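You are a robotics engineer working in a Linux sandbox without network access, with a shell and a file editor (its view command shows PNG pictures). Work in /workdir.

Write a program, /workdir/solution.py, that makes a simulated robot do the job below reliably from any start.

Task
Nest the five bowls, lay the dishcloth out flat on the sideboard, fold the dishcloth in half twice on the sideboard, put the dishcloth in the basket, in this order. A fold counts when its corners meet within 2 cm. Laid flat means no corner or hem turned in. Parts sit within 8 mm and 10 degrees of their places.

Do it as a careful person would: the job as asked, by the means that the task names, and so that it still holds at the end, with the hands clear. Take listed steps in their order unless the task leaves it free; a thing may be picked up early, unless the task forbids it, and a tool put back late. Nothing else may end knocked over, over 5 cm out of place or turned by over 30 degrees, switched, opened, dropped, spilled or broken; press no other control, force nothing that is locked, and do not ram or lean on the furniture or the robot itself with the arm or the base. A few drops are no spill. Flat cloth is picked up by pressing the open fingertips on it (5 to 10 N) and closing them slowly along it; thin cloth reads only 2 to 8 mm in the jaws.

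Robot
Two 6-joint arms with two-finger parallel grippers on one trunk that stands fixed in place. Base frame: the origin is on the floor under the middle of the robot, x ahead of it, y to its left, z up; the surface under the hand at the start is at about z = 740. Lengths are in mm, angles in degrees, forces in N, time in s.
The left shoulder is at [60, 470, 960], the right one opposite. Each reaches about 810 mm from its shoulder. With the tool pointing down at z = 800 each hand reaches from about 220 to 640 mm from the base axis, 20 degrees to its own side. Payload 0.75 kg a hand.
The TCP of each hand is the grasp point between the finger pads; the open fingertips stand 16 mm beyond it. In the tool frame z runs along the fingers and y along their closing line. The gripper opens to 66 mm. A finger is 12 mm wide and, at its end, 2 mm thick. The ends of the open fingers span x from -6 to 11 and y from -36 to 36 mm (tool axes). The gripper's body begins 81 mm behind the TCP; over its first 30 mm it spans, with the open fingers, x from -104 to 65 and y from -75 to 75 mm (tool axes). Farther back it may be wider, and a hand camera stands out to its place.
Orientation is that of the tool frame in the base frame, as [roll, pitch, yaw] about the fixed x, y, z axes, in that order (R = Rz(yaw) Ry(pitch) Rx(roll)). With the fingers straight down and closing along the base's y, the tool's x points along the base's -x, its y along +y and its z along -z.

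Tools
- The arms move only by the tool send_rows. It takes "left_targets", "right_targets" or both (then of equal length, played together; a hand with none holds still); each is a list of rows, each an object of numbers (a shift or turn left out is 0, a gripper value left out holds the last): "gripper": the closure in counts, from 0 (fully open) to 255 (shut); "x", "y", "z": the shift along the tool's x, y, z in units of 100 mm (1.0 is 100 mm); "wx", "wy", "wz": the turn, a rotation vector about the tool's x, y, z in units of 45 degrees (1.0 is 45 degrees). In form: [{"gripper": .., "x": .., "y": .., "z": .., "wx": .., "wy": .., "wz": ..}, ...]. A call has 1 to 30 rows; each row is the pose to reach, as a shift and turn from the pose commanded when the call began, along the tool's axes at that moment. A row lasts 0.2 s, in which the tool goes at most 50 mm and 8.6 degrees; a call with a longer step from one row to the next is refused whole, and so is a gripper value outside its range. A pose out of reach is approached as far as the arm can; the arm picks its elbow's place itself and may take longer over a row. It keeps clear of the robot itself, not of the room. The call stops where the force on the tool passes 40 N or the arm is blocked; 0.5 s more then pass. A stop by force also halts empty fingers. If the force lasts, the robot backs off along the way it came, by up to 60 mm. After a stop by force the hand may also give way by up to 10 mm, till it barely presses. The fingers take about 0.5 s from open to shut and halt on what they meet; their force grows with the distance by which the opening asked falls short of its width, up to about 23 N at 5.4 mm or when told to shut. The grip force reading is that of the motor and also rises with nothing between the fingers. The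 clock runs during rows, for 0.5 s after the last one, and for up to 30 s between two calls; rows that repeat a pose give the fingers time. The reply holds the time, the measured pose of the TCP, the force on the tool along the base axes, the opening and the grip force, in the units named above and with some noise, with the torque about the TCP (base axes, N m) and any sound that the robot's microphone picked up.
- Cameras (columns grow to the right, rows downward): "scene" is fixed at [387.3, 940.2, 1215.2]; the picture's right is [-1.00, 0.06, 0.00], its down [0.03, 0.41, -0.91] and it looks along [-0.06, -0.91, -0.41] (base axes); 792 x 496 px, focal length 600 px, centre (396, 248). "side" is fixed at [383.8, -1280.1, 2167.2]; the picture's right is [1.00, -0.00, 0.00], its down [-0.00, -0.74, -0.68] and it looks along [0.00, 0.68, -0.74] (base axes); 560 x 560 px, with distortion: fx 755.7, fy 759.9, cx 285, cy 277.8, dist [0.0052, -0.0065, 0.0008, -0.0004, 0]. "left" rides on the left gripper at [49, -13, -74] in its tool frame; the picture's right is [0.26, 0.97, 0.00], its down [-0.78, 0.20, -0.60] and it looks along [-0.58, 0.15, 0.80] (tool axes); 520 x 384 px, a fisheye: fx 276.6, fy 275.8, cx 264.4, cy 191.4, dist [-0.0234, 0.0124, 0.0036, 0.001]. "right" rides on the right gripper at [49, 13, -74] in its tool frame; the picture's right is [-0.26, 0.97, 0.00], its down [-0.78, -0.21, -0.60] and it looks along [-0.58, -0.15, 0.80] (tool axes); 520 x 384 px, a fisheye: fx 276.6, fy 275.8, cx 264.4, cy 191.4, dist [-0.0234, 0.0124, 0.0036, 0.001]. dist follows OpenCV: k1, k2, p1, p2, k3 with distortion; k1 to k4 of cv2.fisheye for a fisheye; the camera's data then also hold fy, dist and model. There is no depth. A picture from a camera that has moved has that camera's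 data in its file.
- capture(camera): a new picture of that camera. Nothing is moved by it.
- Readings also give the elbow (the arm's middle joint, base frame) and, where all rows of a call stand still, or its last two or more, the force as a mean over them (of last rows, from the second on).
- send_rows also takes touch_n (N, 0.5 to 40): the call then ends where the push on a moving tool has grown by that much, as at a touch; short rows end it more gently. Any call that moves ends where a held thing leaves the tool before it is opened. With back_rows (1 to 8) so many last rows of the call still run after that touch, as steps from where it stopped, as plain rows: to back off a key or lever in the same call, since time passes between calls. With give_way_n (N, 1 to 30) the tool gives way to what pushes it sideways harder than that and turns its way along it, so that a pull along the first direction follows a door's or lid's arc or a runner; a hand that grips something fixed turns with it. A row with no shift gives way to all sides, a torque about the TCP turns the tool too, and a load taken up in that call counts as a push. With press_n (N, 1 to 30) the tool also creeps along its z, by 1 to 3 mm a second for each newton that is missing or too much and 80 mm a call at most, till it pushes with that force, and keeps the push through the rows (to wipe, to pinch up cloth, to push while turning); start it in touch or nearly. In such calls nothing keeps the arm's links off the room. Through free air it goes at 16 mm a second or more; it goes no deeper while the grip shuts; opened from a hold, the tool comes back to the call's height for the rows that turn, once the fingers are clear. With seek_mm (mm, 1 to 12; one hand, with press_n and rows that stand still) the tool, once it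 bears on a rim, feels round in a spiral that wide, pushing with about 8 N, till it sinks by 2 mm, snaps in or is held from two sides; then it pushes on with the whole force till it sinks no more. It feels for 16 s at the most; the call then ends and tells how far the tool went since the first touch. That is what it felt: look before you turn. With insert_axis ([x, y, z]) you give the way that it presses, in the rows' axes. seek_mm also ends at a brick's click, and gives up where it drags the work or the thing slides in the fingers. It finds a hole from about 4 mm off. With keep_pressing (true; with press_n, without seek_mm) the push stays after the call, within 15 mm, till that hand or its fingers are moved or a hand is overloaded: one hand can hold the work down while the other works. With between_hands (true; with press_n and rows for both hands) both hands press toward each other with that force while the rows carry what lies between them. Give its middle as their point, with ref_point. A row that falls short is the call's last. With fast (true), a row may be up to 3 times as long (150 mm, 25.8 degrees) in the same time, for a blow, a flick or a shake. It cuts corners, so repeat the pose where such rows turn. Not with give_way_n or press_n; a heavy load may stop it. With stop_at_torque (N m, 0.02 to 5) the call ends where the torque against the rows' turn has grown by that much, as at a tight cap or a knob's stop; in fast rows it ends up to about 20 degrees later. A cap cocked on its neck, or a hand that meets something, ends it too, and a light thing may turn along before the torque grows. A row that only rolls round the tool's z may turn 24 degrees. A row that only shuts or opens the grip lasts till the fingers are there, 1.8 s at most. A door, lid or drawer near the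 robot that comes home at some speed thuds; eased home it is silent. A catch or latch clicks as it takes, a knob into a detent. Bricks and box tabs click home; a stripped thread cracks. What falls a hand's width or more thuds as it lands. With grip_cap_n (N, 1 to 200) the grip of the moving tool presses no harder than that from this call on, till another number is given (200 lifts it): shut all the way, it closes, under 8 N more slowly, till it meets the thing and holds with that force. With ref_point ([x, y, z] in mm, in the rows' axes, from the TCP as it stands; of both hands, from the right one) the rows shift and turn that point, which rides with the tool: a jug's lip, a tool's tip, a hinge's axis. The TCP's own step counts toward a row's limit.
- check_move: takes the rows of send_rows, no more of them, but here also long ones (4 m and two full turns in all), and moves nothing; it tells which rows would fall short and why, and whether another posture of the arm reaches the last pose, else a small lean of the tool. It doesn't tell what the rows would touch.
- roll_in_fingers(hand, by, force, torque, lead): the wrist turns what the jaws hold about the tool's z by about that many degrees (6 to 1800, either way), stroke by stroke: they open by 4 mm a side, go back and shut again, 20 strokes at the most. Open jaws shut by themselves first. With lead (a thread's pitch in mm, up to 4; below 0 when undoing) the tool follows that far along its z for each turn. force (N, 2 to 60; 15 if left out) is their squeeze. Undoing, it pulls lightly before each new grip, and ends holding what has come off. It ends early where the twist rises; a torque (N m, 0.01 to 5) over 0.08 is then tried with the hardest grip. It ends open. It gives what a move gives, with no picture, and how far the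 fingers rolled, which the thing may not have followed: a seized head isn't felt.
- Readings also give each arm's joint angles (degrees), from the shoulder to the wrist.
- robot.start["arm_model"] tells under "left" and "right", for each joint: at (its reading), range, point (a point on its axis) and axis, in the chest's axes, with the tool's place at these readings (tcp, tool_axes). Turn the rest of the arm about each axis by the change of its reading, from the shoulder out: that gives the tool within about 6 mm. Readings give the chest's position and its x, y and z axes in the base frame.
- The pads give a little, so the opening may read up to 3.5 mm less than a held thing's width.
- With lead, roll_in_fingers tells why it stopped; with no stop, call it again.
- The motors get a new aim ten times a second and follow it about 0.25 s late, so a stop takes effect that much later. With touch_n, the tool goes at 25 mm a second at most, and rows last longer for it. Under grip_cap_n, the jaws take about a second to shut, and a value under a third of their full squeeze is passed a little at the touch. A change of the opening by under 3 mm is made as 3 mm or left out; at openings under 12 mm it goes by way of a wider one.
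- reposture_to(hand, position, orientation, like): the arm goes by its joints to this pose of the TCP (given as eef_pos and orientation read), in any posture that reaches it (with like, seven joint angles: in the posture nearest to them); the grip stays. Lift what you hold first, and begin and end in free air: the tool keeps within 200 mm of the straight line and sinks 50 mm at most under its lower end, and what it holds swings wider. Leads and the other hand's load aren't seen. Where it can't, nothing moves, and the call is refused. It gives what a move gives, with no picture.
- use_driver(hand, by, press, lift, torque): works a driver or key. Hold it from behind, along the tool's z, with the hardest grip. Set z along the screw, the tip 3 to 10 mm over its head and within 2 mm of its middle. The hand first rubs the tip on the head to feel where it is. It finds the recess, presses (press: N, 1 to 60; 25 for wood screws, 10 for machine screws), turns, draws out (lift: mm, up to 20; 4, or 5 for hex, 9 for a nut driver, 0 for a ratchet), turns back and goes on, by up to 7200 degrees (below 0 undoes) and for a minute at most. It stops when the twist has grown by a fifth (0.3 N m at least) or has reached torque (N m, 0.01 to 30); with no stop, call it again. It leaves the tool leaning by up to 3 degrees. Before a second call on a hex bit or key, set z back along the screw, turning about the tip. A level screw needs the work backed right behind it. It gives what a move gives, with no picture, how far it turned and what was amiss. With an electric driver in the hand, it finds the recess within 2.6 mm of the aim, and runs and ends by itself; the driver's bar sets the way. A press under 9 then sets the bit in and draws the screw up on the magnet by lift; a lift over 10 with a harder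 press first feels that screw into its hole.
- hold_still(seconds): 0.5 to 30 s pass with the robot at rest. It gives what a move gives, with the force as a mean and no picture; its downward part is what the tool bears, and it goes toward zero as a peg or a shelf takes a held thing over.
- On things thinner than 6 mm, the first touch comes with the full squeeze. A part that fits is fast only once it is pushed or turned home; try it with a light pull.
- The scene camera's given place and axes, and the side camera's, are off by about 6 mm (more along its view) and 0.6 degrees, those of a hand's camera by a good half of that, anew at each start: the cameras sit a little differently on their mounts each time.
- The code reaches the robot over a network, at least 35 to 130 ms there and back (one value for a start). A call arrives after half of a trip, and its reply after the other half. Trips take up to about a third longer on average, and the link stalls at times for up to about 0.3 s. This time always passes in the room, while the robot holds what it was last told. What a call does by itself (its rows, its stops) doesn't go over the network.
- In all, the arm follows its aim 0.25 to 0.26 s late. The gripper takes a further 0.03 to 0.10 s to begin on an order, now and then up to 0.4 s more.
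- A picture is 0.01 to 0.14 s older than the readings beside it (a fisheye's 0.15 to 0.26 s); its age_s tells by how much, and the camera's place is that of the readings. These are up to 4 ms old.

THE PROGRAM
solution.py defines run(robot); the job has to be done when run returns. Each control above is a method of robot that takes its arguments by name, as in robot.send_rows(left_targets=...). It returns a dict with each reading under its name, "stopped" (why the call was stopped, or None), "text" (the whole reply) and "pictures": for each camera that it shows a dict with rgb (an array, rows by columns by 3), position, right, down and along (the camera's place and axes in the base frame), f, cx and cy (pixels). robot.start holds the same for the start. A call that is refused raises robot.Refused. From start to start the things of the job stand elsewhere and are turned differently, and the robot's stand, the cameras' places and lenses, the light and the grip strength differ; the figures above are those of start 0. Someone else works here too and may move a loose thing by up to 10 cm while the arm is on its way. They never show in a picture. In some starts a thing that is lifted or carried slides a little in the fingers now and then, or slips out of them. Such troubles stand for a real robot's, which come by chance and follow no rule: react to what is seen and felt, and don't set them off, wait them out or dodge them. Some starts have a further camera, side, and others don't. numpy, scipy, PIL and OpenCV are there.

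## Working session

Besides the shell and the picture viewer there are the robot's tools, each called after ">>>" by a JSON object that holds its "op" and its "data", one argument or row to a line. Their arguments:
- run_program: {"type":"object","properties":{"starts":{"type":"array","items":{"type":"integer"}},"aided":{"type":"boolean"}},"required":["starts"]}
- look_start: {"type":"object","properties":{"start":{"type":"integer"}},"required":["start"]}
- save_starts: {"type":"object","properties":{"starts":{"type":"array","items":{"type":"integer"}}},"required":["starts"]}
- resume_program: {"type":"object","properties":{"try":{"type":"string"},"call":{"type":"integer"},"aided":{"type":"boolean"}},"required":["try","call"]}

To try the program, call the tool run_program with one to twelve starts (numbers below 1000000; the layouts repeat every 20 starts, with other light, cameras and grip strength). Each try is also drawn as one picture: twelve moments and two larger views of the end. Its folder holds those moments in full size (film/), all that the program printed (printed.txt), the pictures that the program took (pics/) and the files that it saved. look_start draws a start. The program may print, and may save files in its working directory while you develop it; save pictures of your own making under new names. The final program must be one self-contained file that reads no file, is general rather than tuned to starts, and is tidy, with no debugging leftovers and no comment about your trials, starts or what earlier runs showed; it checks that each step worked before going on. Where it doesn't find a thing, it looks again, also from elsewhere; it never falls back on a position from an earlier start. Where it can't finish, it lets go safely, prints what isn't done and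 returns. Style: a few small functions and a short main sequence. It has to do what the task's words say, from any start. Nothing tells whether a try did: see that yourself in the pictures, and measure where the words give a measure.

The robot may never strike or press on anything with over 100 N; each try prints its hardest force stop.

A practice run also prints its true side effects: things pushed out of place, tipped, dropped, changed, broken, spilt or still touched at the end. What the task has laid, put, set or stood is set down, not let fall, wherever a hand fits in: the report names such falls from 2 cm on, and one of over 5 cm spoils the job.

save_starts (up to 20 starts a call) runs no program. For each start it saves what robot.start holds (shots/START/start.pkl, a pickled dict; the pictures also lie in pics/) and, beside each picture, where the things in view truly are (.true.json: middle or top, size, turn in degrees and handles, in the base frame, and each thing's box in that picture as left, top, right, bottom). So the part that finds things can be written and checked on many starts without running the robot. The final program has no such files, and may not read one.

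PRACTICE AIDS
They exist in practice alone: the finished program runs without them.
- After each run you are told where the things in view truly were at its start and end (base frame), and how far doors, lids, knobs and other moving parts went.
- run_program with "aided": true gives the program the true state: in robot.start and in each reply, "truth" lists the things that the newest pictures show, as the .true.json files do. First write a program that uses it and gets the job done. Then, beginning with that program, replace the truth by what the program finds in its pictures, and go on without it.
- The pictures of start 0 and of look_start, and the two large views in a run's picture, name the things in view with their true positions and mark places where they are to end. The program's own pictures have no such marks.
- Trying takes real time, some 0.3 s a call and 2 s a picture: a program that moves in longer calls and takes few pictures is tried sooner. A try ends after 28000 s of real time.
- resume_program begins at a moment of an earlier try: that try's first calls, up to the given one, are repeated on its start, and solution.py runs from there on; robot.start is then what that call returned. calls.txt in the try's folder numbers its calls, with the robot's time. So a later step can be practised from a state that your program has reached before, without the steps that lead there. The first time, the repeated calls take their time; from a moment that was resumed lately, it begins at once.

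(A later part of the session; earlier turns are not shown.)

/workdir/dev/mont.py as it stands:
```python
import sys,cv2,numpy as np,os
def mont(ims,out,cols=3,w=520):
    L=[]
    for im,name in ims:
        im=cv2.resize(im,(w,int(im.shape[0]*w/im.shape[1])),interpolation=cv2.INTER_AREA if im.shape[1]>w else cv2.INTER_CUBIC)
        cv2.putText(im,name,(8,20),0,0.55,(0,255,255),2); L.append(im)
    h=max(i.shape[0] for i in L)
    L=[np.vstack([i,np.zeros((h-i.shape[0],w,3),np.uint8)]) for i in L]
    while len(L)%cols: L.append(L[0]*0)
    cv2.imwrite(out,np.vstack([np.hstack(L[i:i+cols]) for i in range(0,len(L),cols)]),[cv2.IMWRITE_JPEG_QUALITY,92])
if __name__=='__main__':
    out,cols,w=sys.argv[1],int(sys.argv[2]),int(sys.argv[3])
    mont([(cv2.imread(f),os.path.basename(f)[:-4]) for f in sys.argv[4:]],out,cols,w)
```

View /workdir/v/m.jpg

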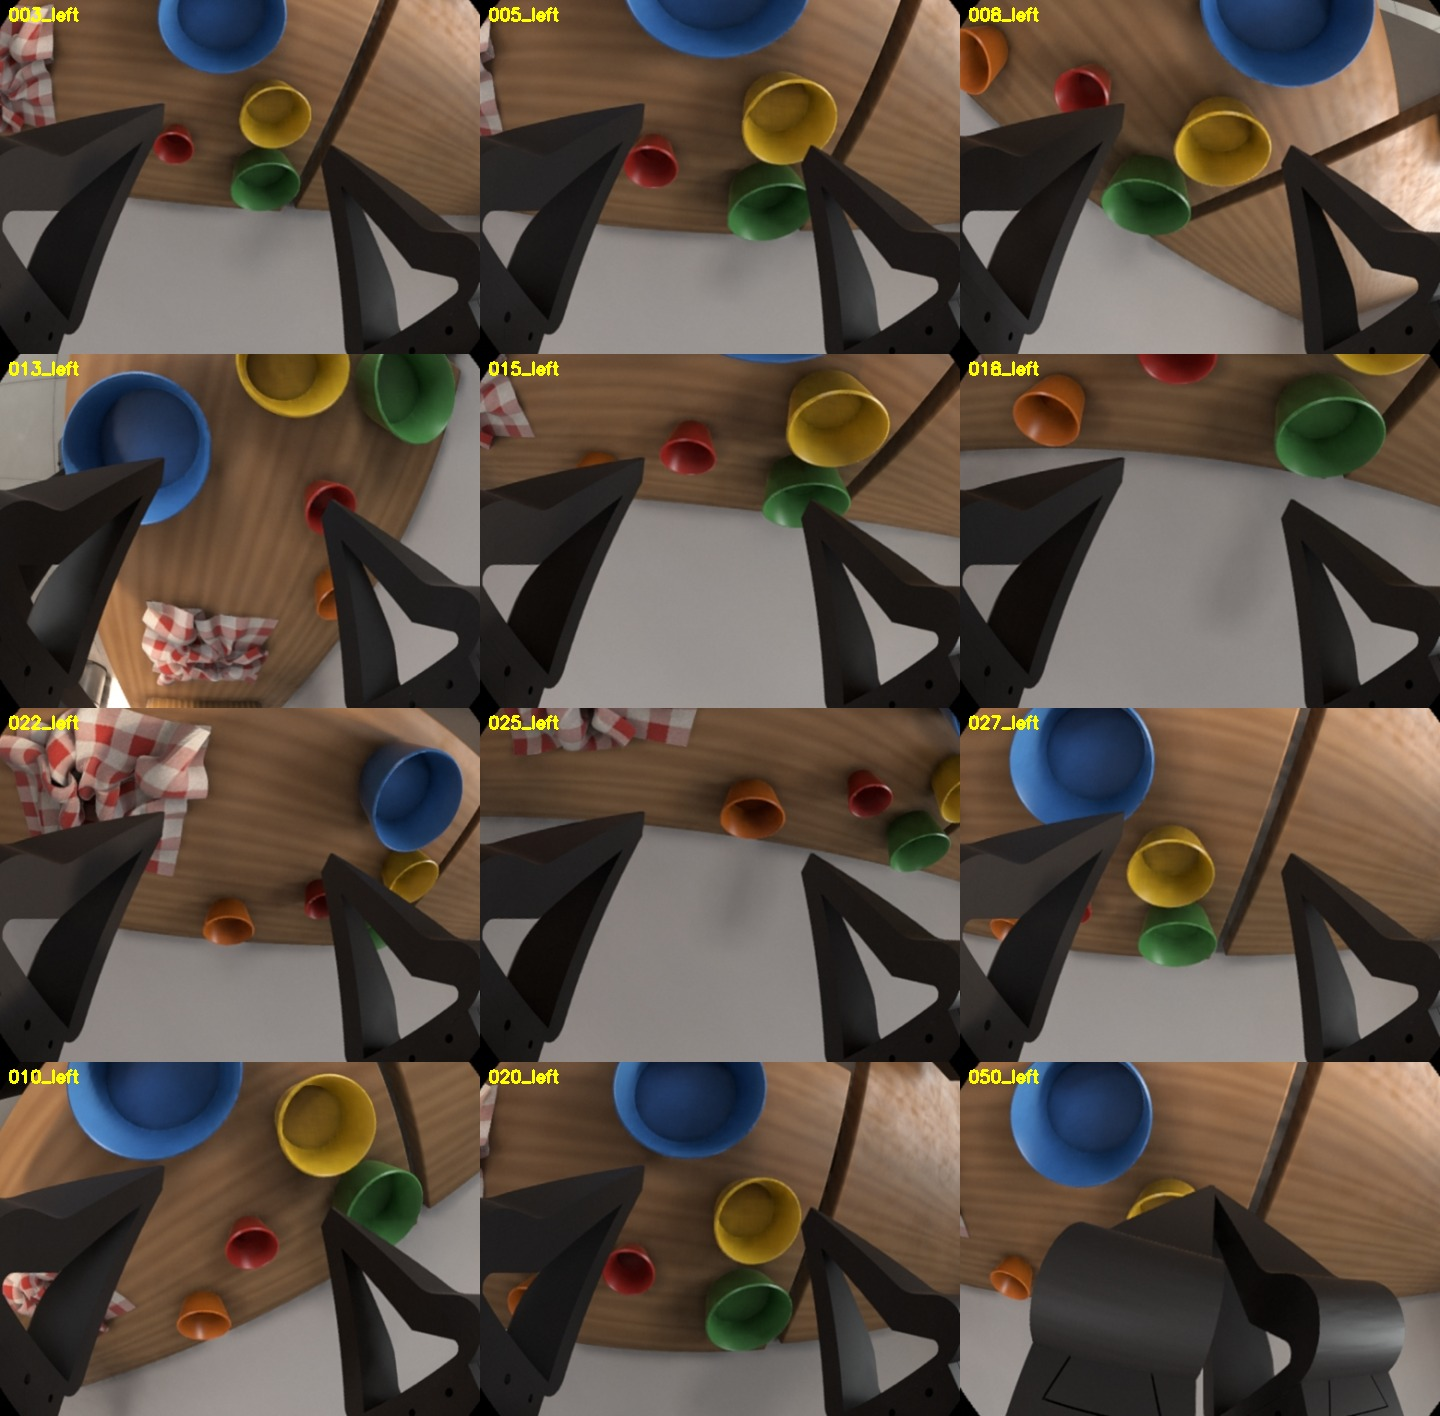

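```bash
cd /workdir; cat > dev/geo.py <<'EOF'
import numpy as np, cv2, pickle, json, glob
from scipy.spatial.transform import Rotation as Rot
from scipy.optimize import least_squares
class Cam:
    def __init__(s, pic):
        s.pic=pic; s.rgb=pic['rgb']
        s.p=np.array(pic['position'],float)
        R=np.array([pic['right'],pic['down'],pic['along']],float).T
        u,_,v=np.linalg.svd(R); s.R=u@v
        s.K=np.array([[pic['f'],0,pic['cx']],[0,pic.get('fy',pic['f']),pic['cy']],[0,0,1.]])
        s.fish=pic.get('model')=='fisheye'; s.D=np.array(pic.get('dist',[0,0,0,0,0]),float)
    def moved(s,x,about=None):
        c=Cam(s.pic); Q=Rot.from_rotvec(np.radians(x[3:6])).as_matrix()
        a=s.p if about is None else about
        c.R=Q@s.R; c.p=a+Q@(s.p-a)+x[:3]; return c
    def local(s,uv):
        uv=np.asarray(uv,float).reshape(-1,2)+0.0
        m=(uv-s.K[:2,2])/np.diag(s.K)[:2]
        if s.fish:
            td=np.maximum(np.linalg.norm(m,axis=1),1e-9); t=td.copy()
            for _ in range(6): t=td/(1+s.D[0]*t**2+s.D[1]*t**4+s.D[2]*t**6+s.D[3]*t**8)
            return np.c_[m*(np.sin(t)/td)[:,None],np.cos(t)]
        m=cv2.undistortPoints(uv[:,None],s.K,s.D)[:,0]
        d=np.c_[m,np.ones(len(m))]; return d/np.linalg.norm(d,axis=1)[:,None]
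    def rays(s,uv): return s.local(uv)@s.R.T
    def on_plane(s,uv,z):
        d=s.rays(uv); return s.p+d*((z-s.p[2])/d[:,2])[:,None]
    def px(s,P):
        q=(np.asarray(P,float).reshape(-1,3)-s.p)@s.R
        if s.fish:
            r=np.maximum(np.hypot(q[:,0],q[:,1]),1e-9); t=np.arctan2(r,q[:,2])
            m=q[:,:2]*(t*(1+s.D[0]*t**2+s.D[1]*t**4+s.D[2]*t**6+s.D[3]*t**8)/r)[:,None]
            return m*np.diag(s.K)[:2]+s.K[:2,2]
        return cv2.projectPoints(q,np.zeros(3),np.zeros(3),s.K,s.D)[0][:,0]
    def top(s,x0,x1,y0,y1,z=740,res=1.0):
        """top view: rows = -x (far at top), cols = -y"""
        X,Y=np.meshgrid(np.arange(x1,x0,-res),np.arange(y1,y0,-res),indexing='ij')
        uv=s.px(np.c_[X.ravel(),Y.ravel(),np.full(X.size,z)]).reshape(*X.shape,2).astype(np.float32)
        return cv2.remap(s.rgb,uv[...,0],uv[...,1],cv2.INTER_LINEAR)
def truth(i):
    T={}
    for f in glob.glob(f'/workdir/shots/{i%20}/pics/*.true.json'):
        for t in json.load(open(f))['things']: T[t['name'].split()[0] if 'bowl' in t['name'] else t['name']]=t
    return T
def start(i): return pickle.load(open(f'/workdir/shots/{i}/start.pkl','rb'))
EOF
cat > dev/a1.py <<'EOF'
from geo import *
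names=['blue','green','yellow','orange','red']
for i in range(20):
    s=start(i); T=truth(i)
    for h in ['left','right']:
        c=Cam(s['pictures'][h]); p=np.array(s[h+'_eef_pos']); R=Rot.from_euler('xyz',s[h+'_orientation'],degrees=True).as_matrix()
        if h=='left': print(i,h,(R.T@(c.p-p)).round(1),(R.T@c.R[:,2]).round(2),c.K[0,0],c.K[:2,2],c.D,c.rgb.shape, s[h+'_width'])
# hsv stats from scene
for i in range(0,20):
    s=start(i); T=truth(i); out=[]
    c=Cam(s['pictures']['scene']); hsv=cv2.cvtColor(c.rgb,cv2.COLOR_RGB2HSV)
    for n in names:
        b=T[n].get('box')
        b=[t for t in json.load(open(f'/workdir/shots/{i}/pics/000_scene.true.json'))['things'] if t['name'].startswith(n)]
        if not b: out.append('-'); continue
        b=b[0]['box']; w=b[2]-b[0]; hh=b[3]-b[1]
        out.append(str(np.median(hsv[b[1]+hh//4:b[3]-hh//3,b[0]+w//4:b[2]-w//4].reshape(-1,3),0).astype(int)))
    uv=c.px([[600,-30,740]])[0].astype(int)
    print(i,*out,'wood',np.median(hsv[uv[1]-3:uv[1]+3,uv[0]-5:uv[0]+5].reshape(-1,3),0))
EOF
cd dev; python3 a1.py
```

```text
0 left [ 48.6 -13.1 -74.1] [-0.58  0.15  0.8 ] 276.6 [264.4 191.4] [-0.0234  0.0124  0.0036  0.001 ] (384, 520, 3) 65.9
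1 left [ 48.3 -13.2 -74.2] [-0.58  0.15  0.8 ] 276.6 [264.4 191.4] [-0.0234  0.0124  0.0036  0.001 ] (384, 520, 3) 66.0
2 left [ 49.3 -12.7 -74. ] [-0.58  0.15  0.8 ] 276.6 [264.4 191.4] [-0.0234  0.0124  0.0036  0.001 ] (384, 520, 3) 66.1
3 left [ 48.7 -12.5 -74.2] [-0.58  0.15  0.8 ] 276.6 [264.4 191.4] [-0.0234  0.0124  0.0036  0.001 ] (384, 520, 3) 66.1
4 left [ 48.7 -12.7 -74.4] [-0.58  0.15  0.8 ] 276.6 [264.4 191.4] [-0.0234  0.0124  0.0036  0.001 ] (384, 520, 3) 65.9
5 left [ 48.6 -12.  -74. ] [-0.58  0.15  0.8 ] 276.6 [264.4 191.4] [-0.0234  0.0124  0.0036  0.001 ] (384, 520, 3) 66.0
6 left [ 48.6 -12.6 -74. ] [-0.58  0.15  0.8 ] 276.6 [264.4 191.4] [-0.0234  0.0124  0.0036  0.001 ] (384, 520, 3) 66.1
7 left [ 48.7 -12.7 -74.2] [-0.58  0.15  0.8 ] 276.6 [264.4 191.4] [-0.0234  0.0124  0.0036  0.001 ] (384, 520, 3) 65.9
8 left [ 48.1 -13.1 -74.1] [-0.58  0.15  0.8 ] 276.6 [264.4 191.4] [-0.0234  0.0124  0.0036  0.001 ] (384, 520, 3) 66.0
9 left [ 49.2 -13.  -74.4] [-0.58  0.15  0.8 ] 276.6 [264.4 191.4] [-0.0234  0.0124  0.0036  0.001 ] (384, 520, 3) 66.0
10 left [ 48.3 -12.7 -74.3] [-0.58  0.15  0.8 ] 276.6 [264.4 191.4] [-0.0234  0.0124  0.0036  0.001 ] (384, 520, 3) 66.1
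11 left [ 48.8 -12.5 -74.1] [-0.58  0.15  0.8 ] 276.6 [264.4 191.4] [-0.0234  0.0124  0.0036  0.001 ] (384, 520, 3) 66.0
12 left [ 48.7 -13.2 -73.8] [-0.58  0.15  0.8 ] 276.6 [264.4 191.4] [-0.0234  0.0124  0.0036  0.001 ] (384, 520, 3) 66.1
13 left [ 48.9 -12.9 -74.2] [-0.58  0.15  0.8 ] 276.6 [264.4 191.4] [-0.0234  0.0124  0.0036  0.001 ] (384, 520, 3) 66.0
14 left [ 48.2 -13.2 -74.2] [-0.58  0.15  0.8 ] 276.6 [264.4 191.4] [-0.0234  0.0124  0.0036  0.001 ] (384, 520, 3) 66.0
15 left [ 48.8 -12.5 -74. ] [-0.58  0.15  0.8 ] 276.6 [264.4 191.4] [-0.0234  0.0124  0.0036  0.001 ] (384, 520, 3) 66.1
16 left [ 48.2 -12.5 -74.2] [-0.58  0.15  0.8 ] 276.6 [264.4 191.4] [-0.0234  0.0124  0.0036  0.001 ] (384, 520, 3) 65.9
17 left [ 48.5 -12.6 -73.8] [-0.58  0.15  0.8 ] 276.6 [264.4 191.4] [-0.0234  0.0124  0.0036  0.001 ] (384, 520, 3) 66.1
18 left [ 48.9 -12.5 -74.3] [-0.58  0.15  0.8 ] 276.6 [264.4 191.4] [-0.0234  0.0124  0.0036  0.001 ] (384, 520, 3) 66.0
19 left [ 48.4 -12.4 -74. ] [-0.58  0.15  0.8 ] 276.6 [264.4 191.4] [-0.0234  0.0124  0.0036  0.001 ] (384, 520, 3) 66.1
0 [108 174 106] [ 58 127  74] [ 21 217 125] [ 11 210 126] [  1 201  98] wood [ 13.  114.   92.5]
1 [106 140  83] [ 49 142  60] [ 20 211 139] [ 11 222  99] [  3 221  93] wood [ 14. 130.  91.]
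2 [108 122  52] [ 47 146  50] [ 19 232  89] [ 11 231  86] [  4 226  68] wood [ 13. 103. 106.]
3 [107 167  79] [ 52 147  68] [ 19 230 116] [ 10 225 104] [  2 209  80] wood [ 14.  122.   94.5]
4 [107 181 104] [ 58 130  75] [ 22 222 121] [ 11 209 129] [  1 193  94] wood [ 14. 113. 101.]
5 [108 140  60] [ 49 146  59] [ 20 228  94] [ 11 232  80] [  4 224  64] wood [ 14. 120. 110.]
6 [107 119  63] [ 44 147  66] [ 19 232 107] [ 11 239 105] [  3 224  87] wood [ 13. 124.  89.]
7 [107 161 138] [ 54 138  75] [ 21 217 180] [ 11 221 153] [  2 197  89] wood [ 14. 133. 107.]
8 [106 172 127] [ 54 142  75] [ 21 230 151] [ 12 219 153] [  2 206 122] wood [ 15. 132. 119.]
9 [107 165  59] [ 55 134  58] [ 21 227  83] [ 11 229  83] [  3 222  58] wood [14. 98. 71.]
10 [108 146  71] [ 49 133  53] [ 21 215 101] [ 12 221  89] [  3 217  75] wood [ 14.  82. 100.]
11 [110 126  78] [ 49 131  65] [ 18 203 153] [ 11 226 105] [  3 219  88] wood [ 12. 100. 156.]
12 [107 160 110] [ 53 134 126] [ 21 215 198] [ 12 225 180] [  2 215 148] wood [ 14.  133.  108.5]
13 [106 173 115] [ 56 140  67] [ 22 223 112] [ 11 211 124] [  2 199  91] wood [ 15. 113. 106.]
14 [107 130  57] [ 48 148  50] [ 20 232  93] [ 11 235  87] [  3 226  63] wood [ 14. 128.  72.]
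15 [108 122  64] [ 53 148  47] [ 19 229  97] [ 11 232  85] [  4 228  66] wood [ 13. 113. 105.]
16 [108 183 103] [ 55 138  70] [ 21 225 126] [ 12 220 175] [  2 210 117] wood [ 14. 135. 116.]
17 [107 172  64] [ 55 146  43] [ 21 226  72] [ 11 208  78] [  3 203  59] wood [ 15. 114.  79.]
18 [107 173 112] [ 56 139  81] [ 21 226 130] [ 11 213 140] [  2 198 102] wood [ 15.  122.5 116.5]
19 [106 171 103] [ 55 140  85] [ 21 225 134] [ 11 219 126] [  2 208  93] wood [ 15.  122.  111.5]
```

```bash
cd /workdir; cat > dev/bw.py <<'EOF'
from geo import *
B={'blue':(55.5,50),'green':(47.8,47),'yellow':(40.3,43),'orange':(32.3,39),'red':(24.8,35)}
HS={'blue':(98,120,80),'green':(38,80,80),'yellow':(17,32,175),'orange':(7,15,185),'red':(-6,6,160)}
def masks(rgb):
    hsv=cv2.cvtColor(cv2.GaussianBlur(rgb,(0,0),0.8),cv2.COLOR_RGB2HSV).astype(int)
    h=np.where(hsv[...,0]>160,hsv[...,0]-180,hsv[...,0])
    return {n:((h>=a)&(h<=b)&(hsv[...,1]>=s)&(hsv[...,2]>25)).astype(np.uint8) for n,(a,b,s) in HS.items()}
def sil(cam,d,c,R,H,r):
    zs=np.linspace(0,1,9)
    P=cam.p+d[:,None,:]*((c[2]+zs[None]*H-cam.p[2])/d[:,2:3])[...,None]
    f=np.linalg.norm(P[...,:2]-c[:2],axis=2)-(r+(R-r)*zs)
    return f.min(1)
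def outline(c,R,H,r,n=90):
    a=np.linspace(0,2*np.pi,n,endpoint=False); u=np.c_[np.cos(a),np.sin(a),0*a]
    return np.r_[c+u*R+[0,0,H],c+u*r]
def contour(cam,M,n,c,allm):
    m=cv2.morphologyEx(M[n],cv2.MORPH_CLOSE,np.ones((3,3),np.uint8))
    cs,_=cv2.findContours(m,cv2.RETR_EXTERNAL,cv2.CHAIN_APPROX_NONE)
    best=None
    for k in cs:
        if cv2.contourArea(k)<150: continue
        P=cam.on_plane(k[:,0].mean(0),765)[0]
        if np.linalg.norm(P[:2]-c[:2])<55 and (best is None or len(k)>len(best)): best=k
    if best is None: return None
    k=best[:,0]; H,W=m.shape
    hsv=cv2.cvtColor(cv2.GaussianBlur(cam.rgb,(0,0),0.8),cv2.COLOR_RGB2HSV)
    bad=((hsv[...,2]<70)&(hsv[...,1]<70))
    for o in M:
        if o!=n: bad|=cv2.erode(M[o],np.ones((3,3),np.uint8))>0
    bad=cv2.dilate(bad.astype(np.uint8),np.ones((9,9),np.uint8))
    ok=(k[:,0]>2)&(k[:,1]>2)&(k[:,0]<W-3)&(k[:,1]<H-3)&(bad[k[:,1],k[:,0]]==0)
    return k[ok].astype(float)
def hull_dist(cam,pts,c,R,H,r):
    hp=cv2.convexHull(cam.px(outline(c,R,H,r)).astype(np.float32))[:,0].astype(float)
    e=np.roll(hp,-1,0)-hp; nrm=np.c_[e[:,1],-e[:,0]]; nrm/=np.linalg.norm(nrm,axis=1)[:,None]+1e-9
    if np.mean(((hp-hp.mean(0))*nrm).sum(1))<0: nrm=-nrm
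    return (pts@nrm.T-(hp*nrm).sum(1)).max(1)
EOF
cat > dev/a2.py <<'EOF'
from bw import *
import sys
from mont import mont
log=pickle.load(open('/workdir/runs/002_start0/log.pkl','rb')); T=truth(0)
rb={'blue':42,'green':35,'yellow':29,'orange':22,'red':16}
V=[];last=None
for tag,r,cmd in log:
    if 'left_eef_pos' in r: last=r
    if 'left' in r['pictures']:
        cam=Cam(r['pictures']['left']); M=masks(cam.rgb); C={}
        for n in B:
            c=np.array(T[n]['centre'][:2]+[740.]); k=contour(cam,M,n,c,M)
            if k is not None and len(k)>20: C[n]=(c,k[::2])
        V.append((cam,C,np.array(last['left_eef_pos']),last['left_joint angles']))
def res1(x,cam,C,tcp,rb,b=-0.3):
    c2=cam.moved(x,tcp)
    return np.concatenate([hull_dist(c2,k,c,*B[n],rb[n])-b for n,(c,k) in C.items()])
X=[np.zeros(6) for v in V]; b=-0.3
for it in range(3):
    for i,(cam,C,tcp,q) in enumerate(V):
        s=least_squares(res1,X[i],args=(cam,C,tcp,rb,b),loss='soft_l1',f_scale=1,diff_step=None,x_scale=[1,1,1,.3,.3,.3],jac=lambda x,*a:np.array([(res1(x+e*0.05,*a)-res1(x-e*0.05,*a))/0.1 for e in np.eye(6)]).T); X[i]=s.x
        if it==2: print(i,tcp.round(),list(C),s.x.round(1),np.median(abs(s.fun)).round(2),q)
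    f=lambda y:np.concatenate([res1(X[i],cam,C,tcp,dict(zip(B,y[:5])),y[5]) for i,(cam,C,tcp,q) in enumerate(V)])
    y=least_squares(f,list(rb.values())+[b],loss='soft_l1',diff_step=1e-2).x; rb=dict(zip(B,y[:5])); b=y[5]; print(y.round(1))
ims=[]
for x,(cam,C,tcp,q) in zip(X,V):
    im=cv2.resize(cam.rgb[...,::-1],None,fx=2,fy=2); c2=cam.moved(x,tcp)
    for n,(c,k) in C.items():
        for u in c2.px(outline(c,*B[n],rb[n],40)): cv2.circle(im,tuple((u*2+.5).round().astype(int)),1,(255,255,255),-1)
    for u in c2.px([[xx,y,740] for xx in (256,640) for y in range(-490,440,10)]+[[xx,434,740] for xx in range(256,640,10)]): cv2.circle(im,tuple((u*2+.5).round().astype(int)),2,(0,255,0),-1)
    ims.append((im,''))
mont([ims[i] for i in (0,2,4,8)],'/workdir/v/m.jpg',2,800)
EOF
cd dev; time python3 a2.py
```

```text
[16.9 32.7 29.7 21.6 12.9 -0.5]
[16.9 32.4 30.  21.4 12.5 -0.5]
0 [353. 280. 955.] ['blue', 'green', 'yellow', 'red'] [ 9.1  4.  -0.3  6.6 -5.9 -1.8] 0.63 [33.0, 1.2, 0.0, 109.0, 0.1, 69.3, 33.1]
1 [398. 280. 882.] ['blue', 'green', 'yellow', 'red'] [ 7.   0.   0.8  6.6 -4.8 -3.2] 0.7 [29.4, 14.2, 0.0, 106.8, 0.1, 59.2, 29.5]
2 [400. 280. 882.] ['blue', 'green', 'yellow', 'orange', 'red'] [ 6.2  1.8 -2.4  7.2 -5.1 -3.3] 0.69 [29.2, 14.3, 0.0, 106.7, 0.1, 58.8, 73.9]
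3 [400. 280. 882.] ['blue', 'green', 'yellow', 'orange', 'red'] [ 6.4 -1.1 -2.5  6.4 -5.4 -3.4] 0.85 [29.2, 14.3, 0.0, 106.7, 0.1, 59.0, -15.7]
4 [400. 280. 882.] ['blue', 'green', 'yellow', 'orange', 'red'] [ 4.8 -2.2 -4.1  6.1 -5.3 -3.4] 0.63 [29.2, 14.3, 0.0, 106.7, 0.0, 59.0, -60.6]
5 [401. 282. 874.] ['blue', 'green', 'yellow', 'red'] [  5.1 -14.    6.5   3.3  -5.5  -5.4] 1.02 [36.5, 6.6, 0.0, 124.0, -28.0, 33.0, 58.0]
6 [499. 281. 882.] ['green', 'yellow', 'orange', 'red'] [  6.5 -15.    4.9   4.8  -4.2  -4.1] 0.85 [28.1, 18.0, 0.0, 105.0, -19.6, 36.0, 41.7]
7 [399. 280. 903.] ['blue', 'green', 'yellow', 'red'] [ 2.   7.  -8.4  9.  -6.1 -2.7] 0.82 [25.1, 23.6, 0.0, 90.1, 8.2, 84.5, 22.7]
8 [349. 103. 902.] ['blue', 'orange'] [ -3.8   6.6  -8.2   4.7 -10.1  -4. ] 0.42 [51.7, 26.2, 0.0, 83.5, -0.1, 70.6, 51.6]
9 [448. 101. 901.] ['yellow', 'orange', 'red'] [ 4.7 -9.2  7.2  3.3 -7.2 -2.3] 0.75 [49.2, 31.1, 0.0, 77.8, -17.7, 59.5, 56.4]
10 [332. 349. 896.] ['blue', 'green', 'yellow', 'orange'] [ 8.4  3.2 -3.3  7.1 -4.9 -3.8] 0.74 [23.9, -2.0, 0.0, 125.7, 0.1, 56.7, 23.7]
11 [331. 350. 899.] ['blue', 'yellow', 'orange'] [ 8.1  4.3 -4.6  6.8 -4.8 -3.4] 0.43 [23.8, -2.7, 0.0, 125.8, 0.3, 57.1, 23.6]
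[16.9 32.4 30.1 21.2 12.4 -0.5]
real	0m3.695s
user	0m4.018s
sys	0m0.127s
```

View /workdir/v/m.jpg

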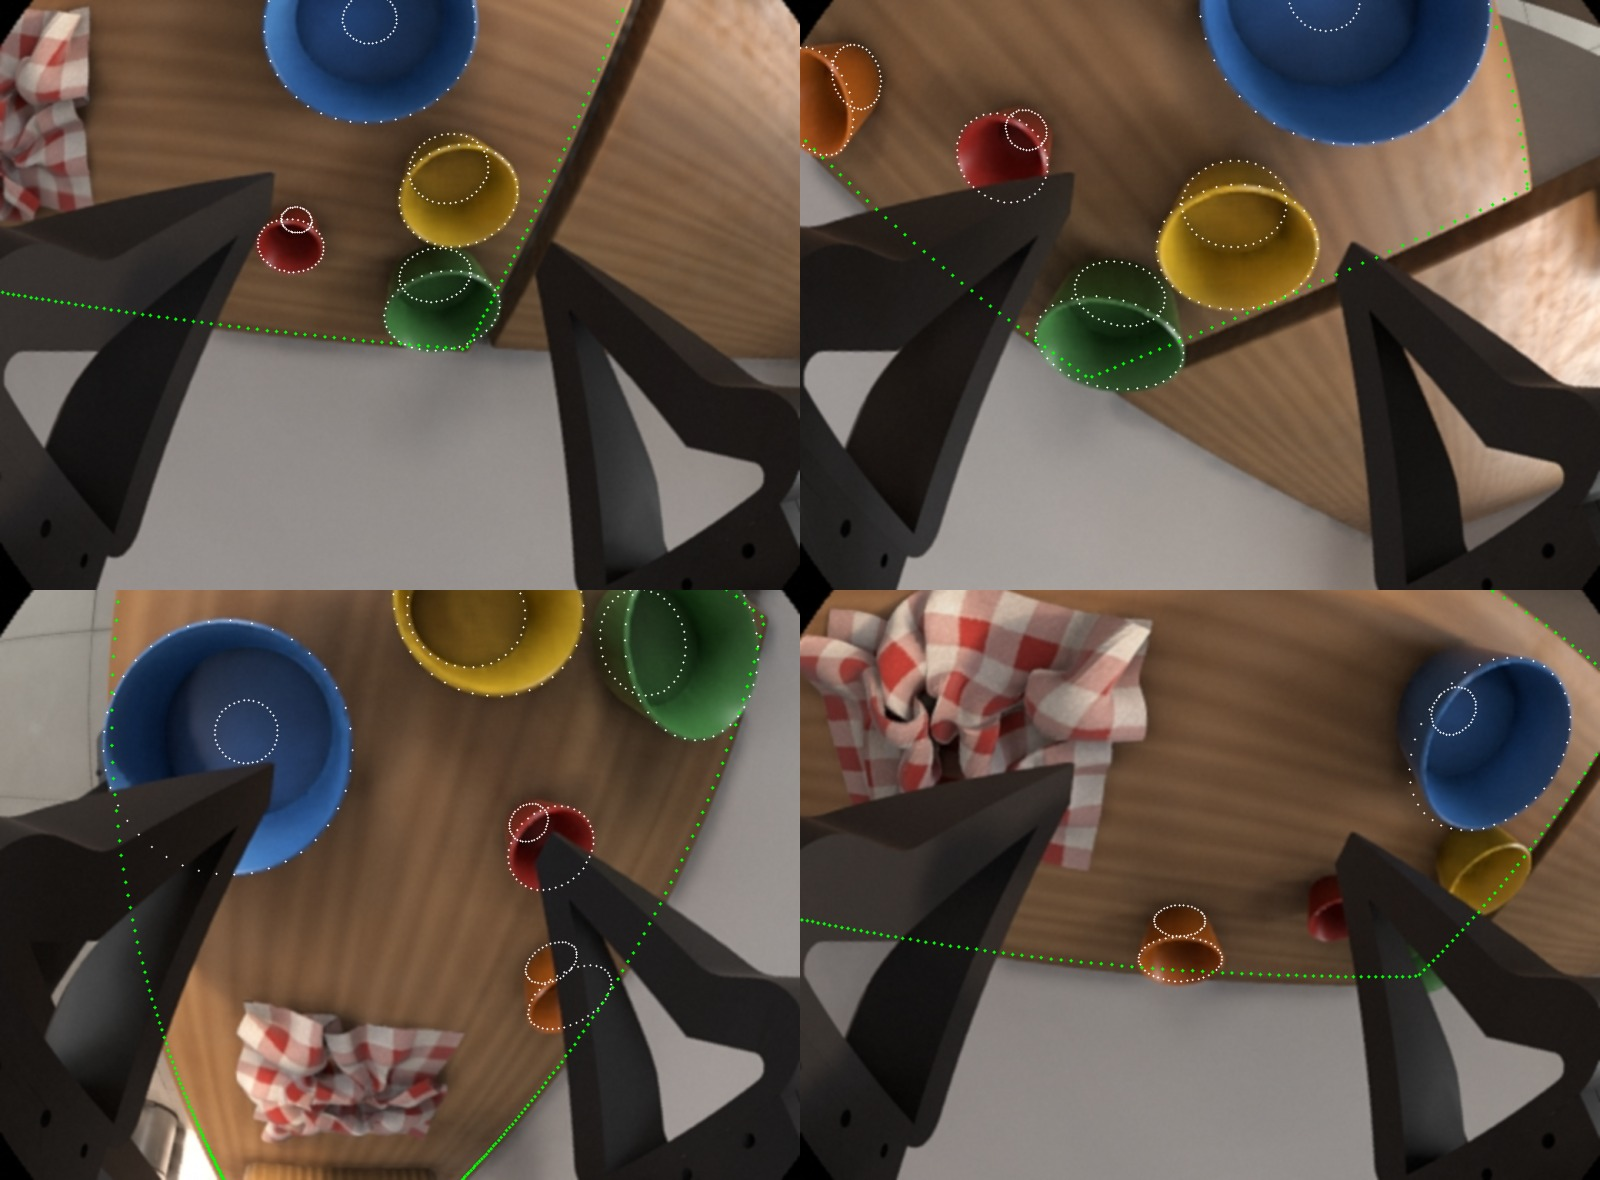

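```bash
cd /workdir/dev; cat >> geo.py <<'EOF'
class Kin:
    def __init__(s, m, chest=(0,0,960)):
        k=[0,1,3,4,5,6]; s.k=k
        s.at=np.array(m['at'])[k]; s.pt=np.array(m['point'])[k]+chest; s.ax=np.array(m['axis'])[k]; s.ax/=np.linalg.norm(s.ax,axis=1)[:,None]
        s.tcp=np.array(m['tcp'])+chest; u,_,v=np.linalg.svd(np.array(m['tool_axes']).T); s.R=u@v
    def fk(s,q):
        Qs=Rot.from_rotvec(s.ax*np.radians(q-s.at)[:,None]).as_matrix()
        p,R=s.tcp,s.R
        for Q,c in zip(Qs[::-1],s.pt[::-1]): p=c+Q@(p-c); R=Q@R
        return p,R
    def frames(s,q):
        Qs=Rot.from_rotvec(s.ax*np.radians(q-s.at)[:,None]).as_matrix()
        A=np.eye(3); t=np.zeros(3); P=[];X=[]
        for Q,c,a in zip(Qs,s.pt,s.ax):
            P.append(A@c+t); X.append(A@a); t=t+A@(c-Q@c); A=A@Q
        return np.array(P),np.array(X),A@s.tcp+t
EOF
cat > a3.py <<'EOF'
from bw import *
log=pickle.load(open('/workdir/runs/002_start0/log.pkl','rb')); T=truth(0)
K=Kin(start(0)['arm_model']['left'])
rb={'blue':42,'green':35,'yellow':29,'orange':22,'red':16}
V=[];last=None
for tag,r,cmd in log:
    if 'left_eef_pos' in r: last=r
    if 'left' in r['pictures']:
        cam=Cam(r['pictures']['left']); M=masks(cam.rgb); C={}
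        for n in B:
            c=np.array(T[n]['centre'][:2]+[740.]); k=contour(cam,M,n,c,M)
            if k is not None and len(k)>20: C[n]=(c,k[::2])
        q=np.array(last['left_joint angles'])[K.k]; p,R=K.fk(q)
        Rr=Rot.from_euler('xyz',last['left_orientation'],degrees=True).as_matrix(); pr=np.array(last['left_eef_pos'])
        print((p-pr).round(1),Rot.from_matrix(R@Rr.T).as_rotvec(degrees=True).round(2),(Rr.T@(cam.p-pr)).round(1))
        V.append((cam,C,q,pr,Rr))
def camof(x,cam,q,pr,Rr):
    p0,R0=K.fk(q); p1,R1=K.fk(q+x[:6]); Q=R1@R0.T; R=Q@Rr; p=pr+p1-p0+x[18:21]
    c=Cam(cam.pic); c.p=p+R@(Rr.T@(cam.p-pr)+x[6:9]); c.R=Q@cam.R@Rot.from_rotvec(np.radians(x[9:12])).as_matrix(); return c
def res(x,sig,per=False):
    out=[]
    for cam,C,q,pr,Rr in V:
        c2=camof(x,cam,q,pr,Rr)
        out.append(np.concatenate([hull_dist(c2,k,c,*B[n],rb[n]+x[12+list(B).index(n)])-x[17] for n,(c,k) in C.items()]))
    if per: return [np.median(abs(o)).round(2) for o in out]
    return np.r_[np.concatenate(out)*.3,x/sig]
for base in (0.01,20):
    sig=np.array([10]*6+[3]*3+[.5]*3+[2]*5+[1]+[base]*3)
    s=least_squares(res,np.zeros(21),args=(sig,),loss='soft_l1',f_scale=.5,jac=lambda x,*a:np.array([(res(x+e*0.02,*a)-res(x-e*0.02,*a))/0.04 for e in np.eye(21)]).T,max_nfev=30)
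    print(s.cost,s.x.round(1),res(s.x,sig,True))
    for cam,C,q,pr,Rr in V: print((K.fk(q+s.x[:6])[0]-K.fk(q)[0]+s.x[18:]).round(1),end=' ')
EOF
time python3 a3.py
```

```text
[-0.1 -0.4 -0.1] [-0.06  0.09 -0.02] [ 48.7 -13.3 -74.3]
[ 0.2 -0.3 -0.2] [-0.08 -0.03 -0.  ] [ 48.5 -13.2 -73.9]
[-0.2  0.  -0.2] [-0.    0.12  0.1 ] [ 49.  -12.8 -74.1]
[-0.5 -0.3 -0.1] [-0.04  0.08 -0.  ] [ 48.9 -13.3 -74.1]
[-0.4  0.2 -0.2] [0.05 0.   0.05] [ 48.4 -13.3 -74.1]
[ 0.3 -0.2  0. ] [-0.03  0.    0.  ] [ 48.7 -13.  -74. ]
[ 0.1 -0.2  0.4] [-0.06 -0.02 -0.03] [ 48.6 -13.  -74.5]
[-0.  -0.1 -0.1] [-0.06 -0.   -0.03] [ 48.8 -13.1 -74. ]
[0.6 0.2 0.5] [-0.01 -0.13  0.01] [ 48.4 -13.2 -74. ]
[ 0.1 -0.3  0.1] [-0.07 -0.01  0.03] [ 48.3 -13.1 -74.2]
[-0.2  0.3 -0.5] [0.08 0.06 0.  ] [ 48.9 -13.3 -73.9]
[-0.  -0.2 -0.2] [-0.06  0.04  0.01] [ 48.8 -13.1 -74.3]
635.0803073510835 [ 3.3  0.1 -0.3 -8.6 -0.3  3.3 -1.1 -2.   5.  -0.8  0.9 -0.5  0.  -1.8
  1.  -0.6 -3.1 -0.6 -0.  -0.  -0. ] [np.float64(0.77), np.float64(1.03), np.float64(0.98), np.float64(1.1), np.float64(1.04), np.float64(1.1), np.float64(1.04), np.float64(1.13), np.float64(1.14), np.float64(0.78), np.float64(0.95), np.float64(1.14)]
[7.7 4.5 2.8] [5.4 0.9 2.3] [5.3 0.8 2.3] [5.3 0.8 2.3] [5.3 0.8 2.3] [  3.5 -13.9   7.6] [  2.  -14.3   7.1] [ 4.1  6.7 -1.7] [ 3.6 -2.1  2.7] [  0.5 -11.1  10.1] [7.3 5.4 2.3] [7.3 5.6 2.2] 607.912991285163 [ 2.9 -0.1 -0.5 -9.  -0.   4.1 -1.2 -0.7  4.  -0.7  0.2  0.1 -0.1 -2.7
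  1.  -1.8 -4.  -0.5 -3.1 -3.3 -3.6] [np.float64(0.71), np.float64(0.87), np.float64(0.84), np.float64(1.03), np.float64(0.83), np.float64(1.23), np.float64(1.17), np.float64(1.04), np.float64(0.99), np.float64(1.19), np.float64(0.81), np.float64(0.83)]
[6.9 4.  1.7] [4.9 0.5 1.2] [4.7 0.3 1.3] [4.8 0.4 1.2] [4.8 0.4 1.3] [  3.3 -14.9   6.8] [  1.6 -14.3   6.6] [ 3.3  6.5 -2.8] [ 4.2 -3.1  2.1] [  1.2 -11.4  10.1] [6.2 4.6 0.9] [6.2 4.8 0.8] 
real	0m9.629s
user	0m13.310s
sys	0m0.072s
```

```bash
cd /workdir/dev; cat > a4.py <<'EOF'
from bw import *
from mont import mont
ims=[]
for i in (15,12):
    s=start(i); T=truth(i); c=Cam(s['pictures']['scene'])
    uv=c.px([T[n]['centre'] for n in B]); a=(uv.min(0)-[60,40]).astype(int); b=(uv.max(0)+[60,45]).astype(int)
    ims.append((c.rgb[a[1]:b[1],max(a[0],0):b[0],::-1].copy(),str(i)))
im=cv2.imread('/workdir/runs/002_start0/pics/015_left.png'); ims.append((im[10:200,160:470].copy(),''))
im=cv2.imread('/workdir/runs/002_start0/pics/018_left.png'); ims.append((im[0:200,160:470].copy(),''))
mont(ims,'/workdir/v/m.jpg',2,850)
EOF
python3 a4.py
```

```text
(no output)
```

View /workdir/v/m.jpg

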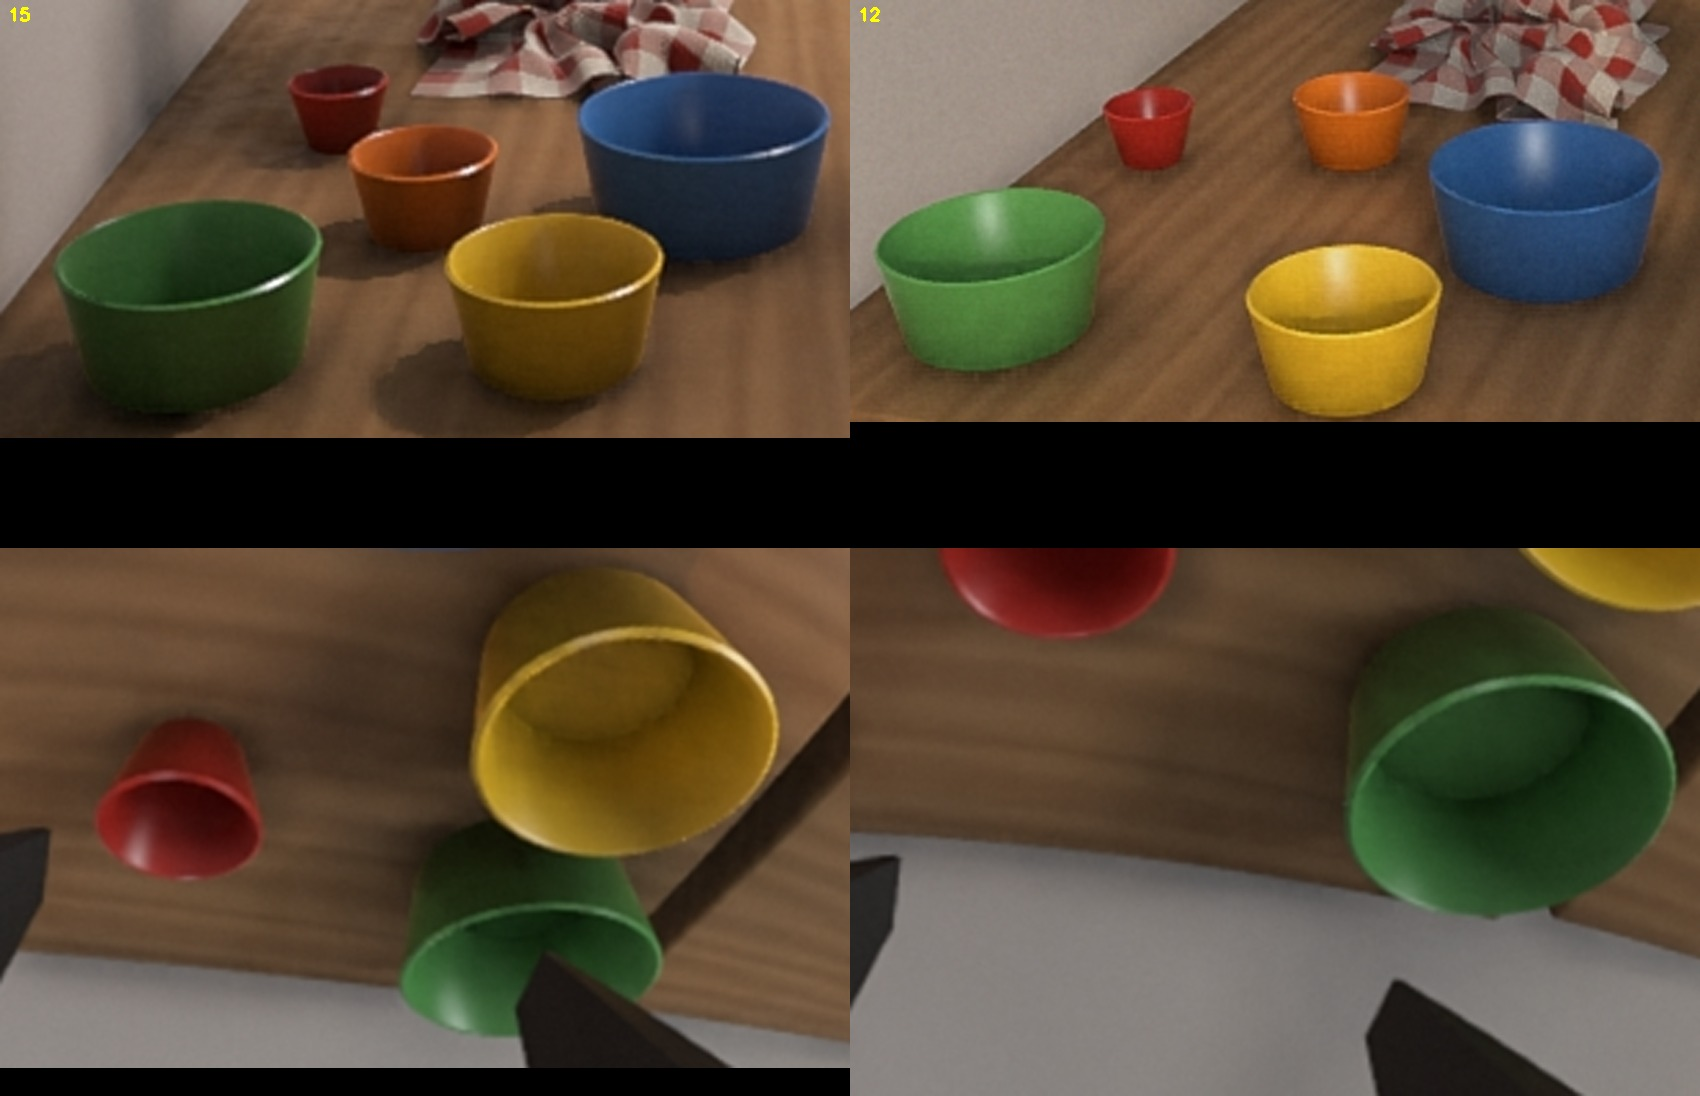

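```bash
cd /workdir/dev; cat >> geo.py <<'EOF'
DOWN = np.diag([-1.0, 1.0, -1.0])
def rz(a): return Rot.from_euler('z', a, degrees=True).as_matrix()
def ry(a): return Rot.from_euler('y', a, degrees=True).as_matrix()
def pose_R(yaw=0, tilt=0, heading=0): return rz(heading) @ ry(-tilt) @ rz(-heading) @ rz(yaw) @ DOWN
def ik(K,p,R,q=None):
    q=K.at.copy() if q is None else q.copy()
    for i in range(60):
        P,X,t=K.frames(q); _,Rc=K.fk(q)
        e=np.r_[p-t,200*Rot.from_matrix(R@Rc.T).as_rotvec()]
        if np.linalg.norm(e)<0.02: break
        J=np.r_[np.cross(X,t-P).T,200*X.T]
        d=np.degrees(np.linalg.solve(J.T@J+25*np.eye(6),J.T@e)); q+=d/max(1,abs(d).max()/15)
    return q,np.linalg.norm(e)
def viewpose(h,target,dist,yaw,tilt,heading):
    s=1 if h=='left' else -1; R=pose_R(yaw,tilt,heading)
    return np.array(target)-R@(dist*np.array([-.33,.08*s,.94])+[49,-13*s,-74]),R
EOF
cat > a5.py <<'EOF'
from geo import *
s=start(0)
L=[((450,260,760),330,0,0,0),((450,260,760),230,0,-12,0),((450,260,760),280,-20,25,-90),((450,260,760),230,-70,20,-90),((450,260,760),300,20,25,90),((450,260,760),230,70,15,90),((450,260,760),300,60,30,90),((450,260,760),220,0,20,0),((500,250,760),170,0,10,0),((430,150,760),280,30,10,90),((430,0,750),280,0,0,0),((430,0,750),280,-30,25,-70),((480,260,760),280,0,-20,0)]
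Rr=[((450,200,760),380,60,25,80),((450,200,760),330,80,30,80),((450,200,760),400,20,38,80),((450,200,760),450,90,40,90),((450,200,760),300,45,35,70),((430,50,750),300,30,10,60),((430,-30,750),300,0,0,0),((430,-30,750),220,0,-12,0),((430,-30,750),260,20,25,90),((430,-100,750),260,-30,20,-90),((440,-300,750),320,0,0,0),((440,-250,750),300,60,15,90),((480,-30,750),200,0,20,0)]
for h,V in (('left',L),('right',Rr)):
    K=Kin(s['arm_model'][h]); out=[]
    for v in V:
        p,R=viewpose(h,*v); q,e=ik(K,p,R); print(h,v,p.round(),q.round(),round(e,1)); out.append((p.round().astype(int).tolist(),v[2:]))
    print(out)
EOF
python3 a5.py
```

```text
left ((450, 260, 760), 330, 0, 0, 0) [390. 247. 996.] [34.  8. 91.  0. 80. 34.] 0.0
left ((450, 260, 760), 230, 0, -12, 0) [453. 255. 905.] [26. 30. 78.  5. 83. 25.] 0.0
left ((450, 260, 760), 280, -20, 25, -90) [406. 345. 929.] [  7.   5. 114.  29.  62. -27.] 0.0
left ((450, 260, 760), 230, -70, 20, -90) [436. 331. 886.] [ 11.  14. 109.  24.  56. -73.] 0.0
left ((450, 260, 760), 300, 20, 25, 90) [407. 147. 937.] [ 50.  40.  57. -16. 102.  69.] 0.0
left ((450, 260, 760), 230, 70, 15, 90) [446. 197. 890.] [ 40.  34.  73. -11.  82. 113.] 0.0
left ((450, 260, 760), 300, 60, 30, 90) [435. 114. 916.] [ 51.  62.  20. -21. 120. 103.] 0.0
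left ((450, 260, 760), 220, 0, 20, 0) [382. 255. 877.] [ 40.   7. 121. -21.  38.  55.] 0.0
left ((500, 250, 760), 170, 0, 10, 0) [478. 249. 843.] [30. 27. 95. -7. 49. 34.] 0.0
left ((430, 150, 760), 280, 30, 10, 90) [397.  88. 941.] [51. 39. 54. -6. 95. 81.] 0.0
left ((430, 0, 750), 280, 0, 0, 0) [387.  -9. 939.] [ 56.  63.   9.   0. 108.  56.] 1.1
left ((430, 0, 750), 280, -30, 25, -70) [361.  86. 910.] [ 48.  17. 101.  14.  40.   9.] 0.0
left ((480, 260, 760), 280, 0, -20, 0) [504. 251. 953.] [ 23.  46.  41.   8. 111.  25.] 0.0
[([390, 247, 996], (0, 0, 0)), ([453, 255, 905], (0, -12, 0)), ([406, 345, 929], (-20, 25, -90)), ([436, 331, 886], (-70, 20, -90)), ([407, 147, 937], (20, 25, 90)), ([446, 197, 890], (70, 15, 90)), ([435, 114, 916], (60, 30, 90)), ([382, 255, 877], (0, 20, 0)), ([478, 249, 843], (0, 10, 0)), ([397, 88, 941], (30, 10, 90)), ([387, -9, 939], (0, 0, 0)), ([361, 86, 910], (-30, 25, -70)), ([504, 251, 953], (0, -20, 0))]
right ((450, 200, 760), 380, 60, 25, 80) [377.  31. 989.] [54. 34. 58. 12. 66. -9.] 0.0
right ((450, 200, 760), 330, 80, 30, 80) [407.  35. 935.] [ 51.  37.  63.  17.  54. -36.] 0.0
right ((450, 200, 760), 400, 20, 38, 80) [334.  12. 983.] [55. 19. 88. 24. 41. 21.] 0.0
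right ((450, 200, 760), 450, 90, 40, 90) [ 427. -101.  963.] [ 33.  20.  91.  42.  53. -78.] 0.0
right ((450, 200, 760), 300, 45, 35, 70) [369.  67. 907.] [58. 36. 73. 11. 37.  6.] 0.0
right ((430, 50, 750), 300, 30, 10, 60) [363.   4. 948.] [57. 37. 56.  1. 77. 27.] 0.0
right ((430, -30, 750), 300, 0, 0, 0) [380. -19. 958.] [55. 45. 40.  0. 95. 55.] 0.0
right ((430, -30, 750), 220, 0, -12, 0) [435. -25. 885.] [ 47.  73.   1.   9. 114.  50.] 14.4
right ((430, -30, 750), 260, 20, 25, 90) [ 393. -107.  902.] [40. 22. 95. 25. 50.  6.] 0.0
right ((430, -100, 750), 260, -30, 20, -90) [402. -18. 902.] [ 57.  72.   2. -12. 122.  82.] 29.2
right ((440, -300, 750), 320, 0, 0, 0) [ 383. -287.  977.] [ 29.   4. 101.   0.  75.  29.] 0.0
right ((440, -250, 750), 300, 60, 15, 90) [ 405. -340.  941.] [ 13.   4. 110.  16.  64. -54.] 0.0
right ((480, -30, 750), 200, 0, 20, 0) [425. -27. 851.] [ 56.  43.  66. -19.  61.  64.] 0.0
[([377, 31, 989], (60, 25, 80)), ([407, 35, 935], (80, 30, 80)), ([334, 12, 983], (20, 38, 80)), ([427, -101, 963], (90, 40, 90)), ([369, 67, 907], (45, 35, 70)), ([363, 4, 948], (30, 10, 60)), ([380, -19, 958], (0, 0, 0)), ([435, -25, 885], (0, -12, 0)), ([393, -107, 902], (20, 25, 90)), ([402, -18, 902], (-30, 20, -90)), ([383, -287, 977], (0, 0, 0)), ([405, -340, 941], (60, 15, 90)), ([425, -27, 851], (0, 20, 0))]
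```

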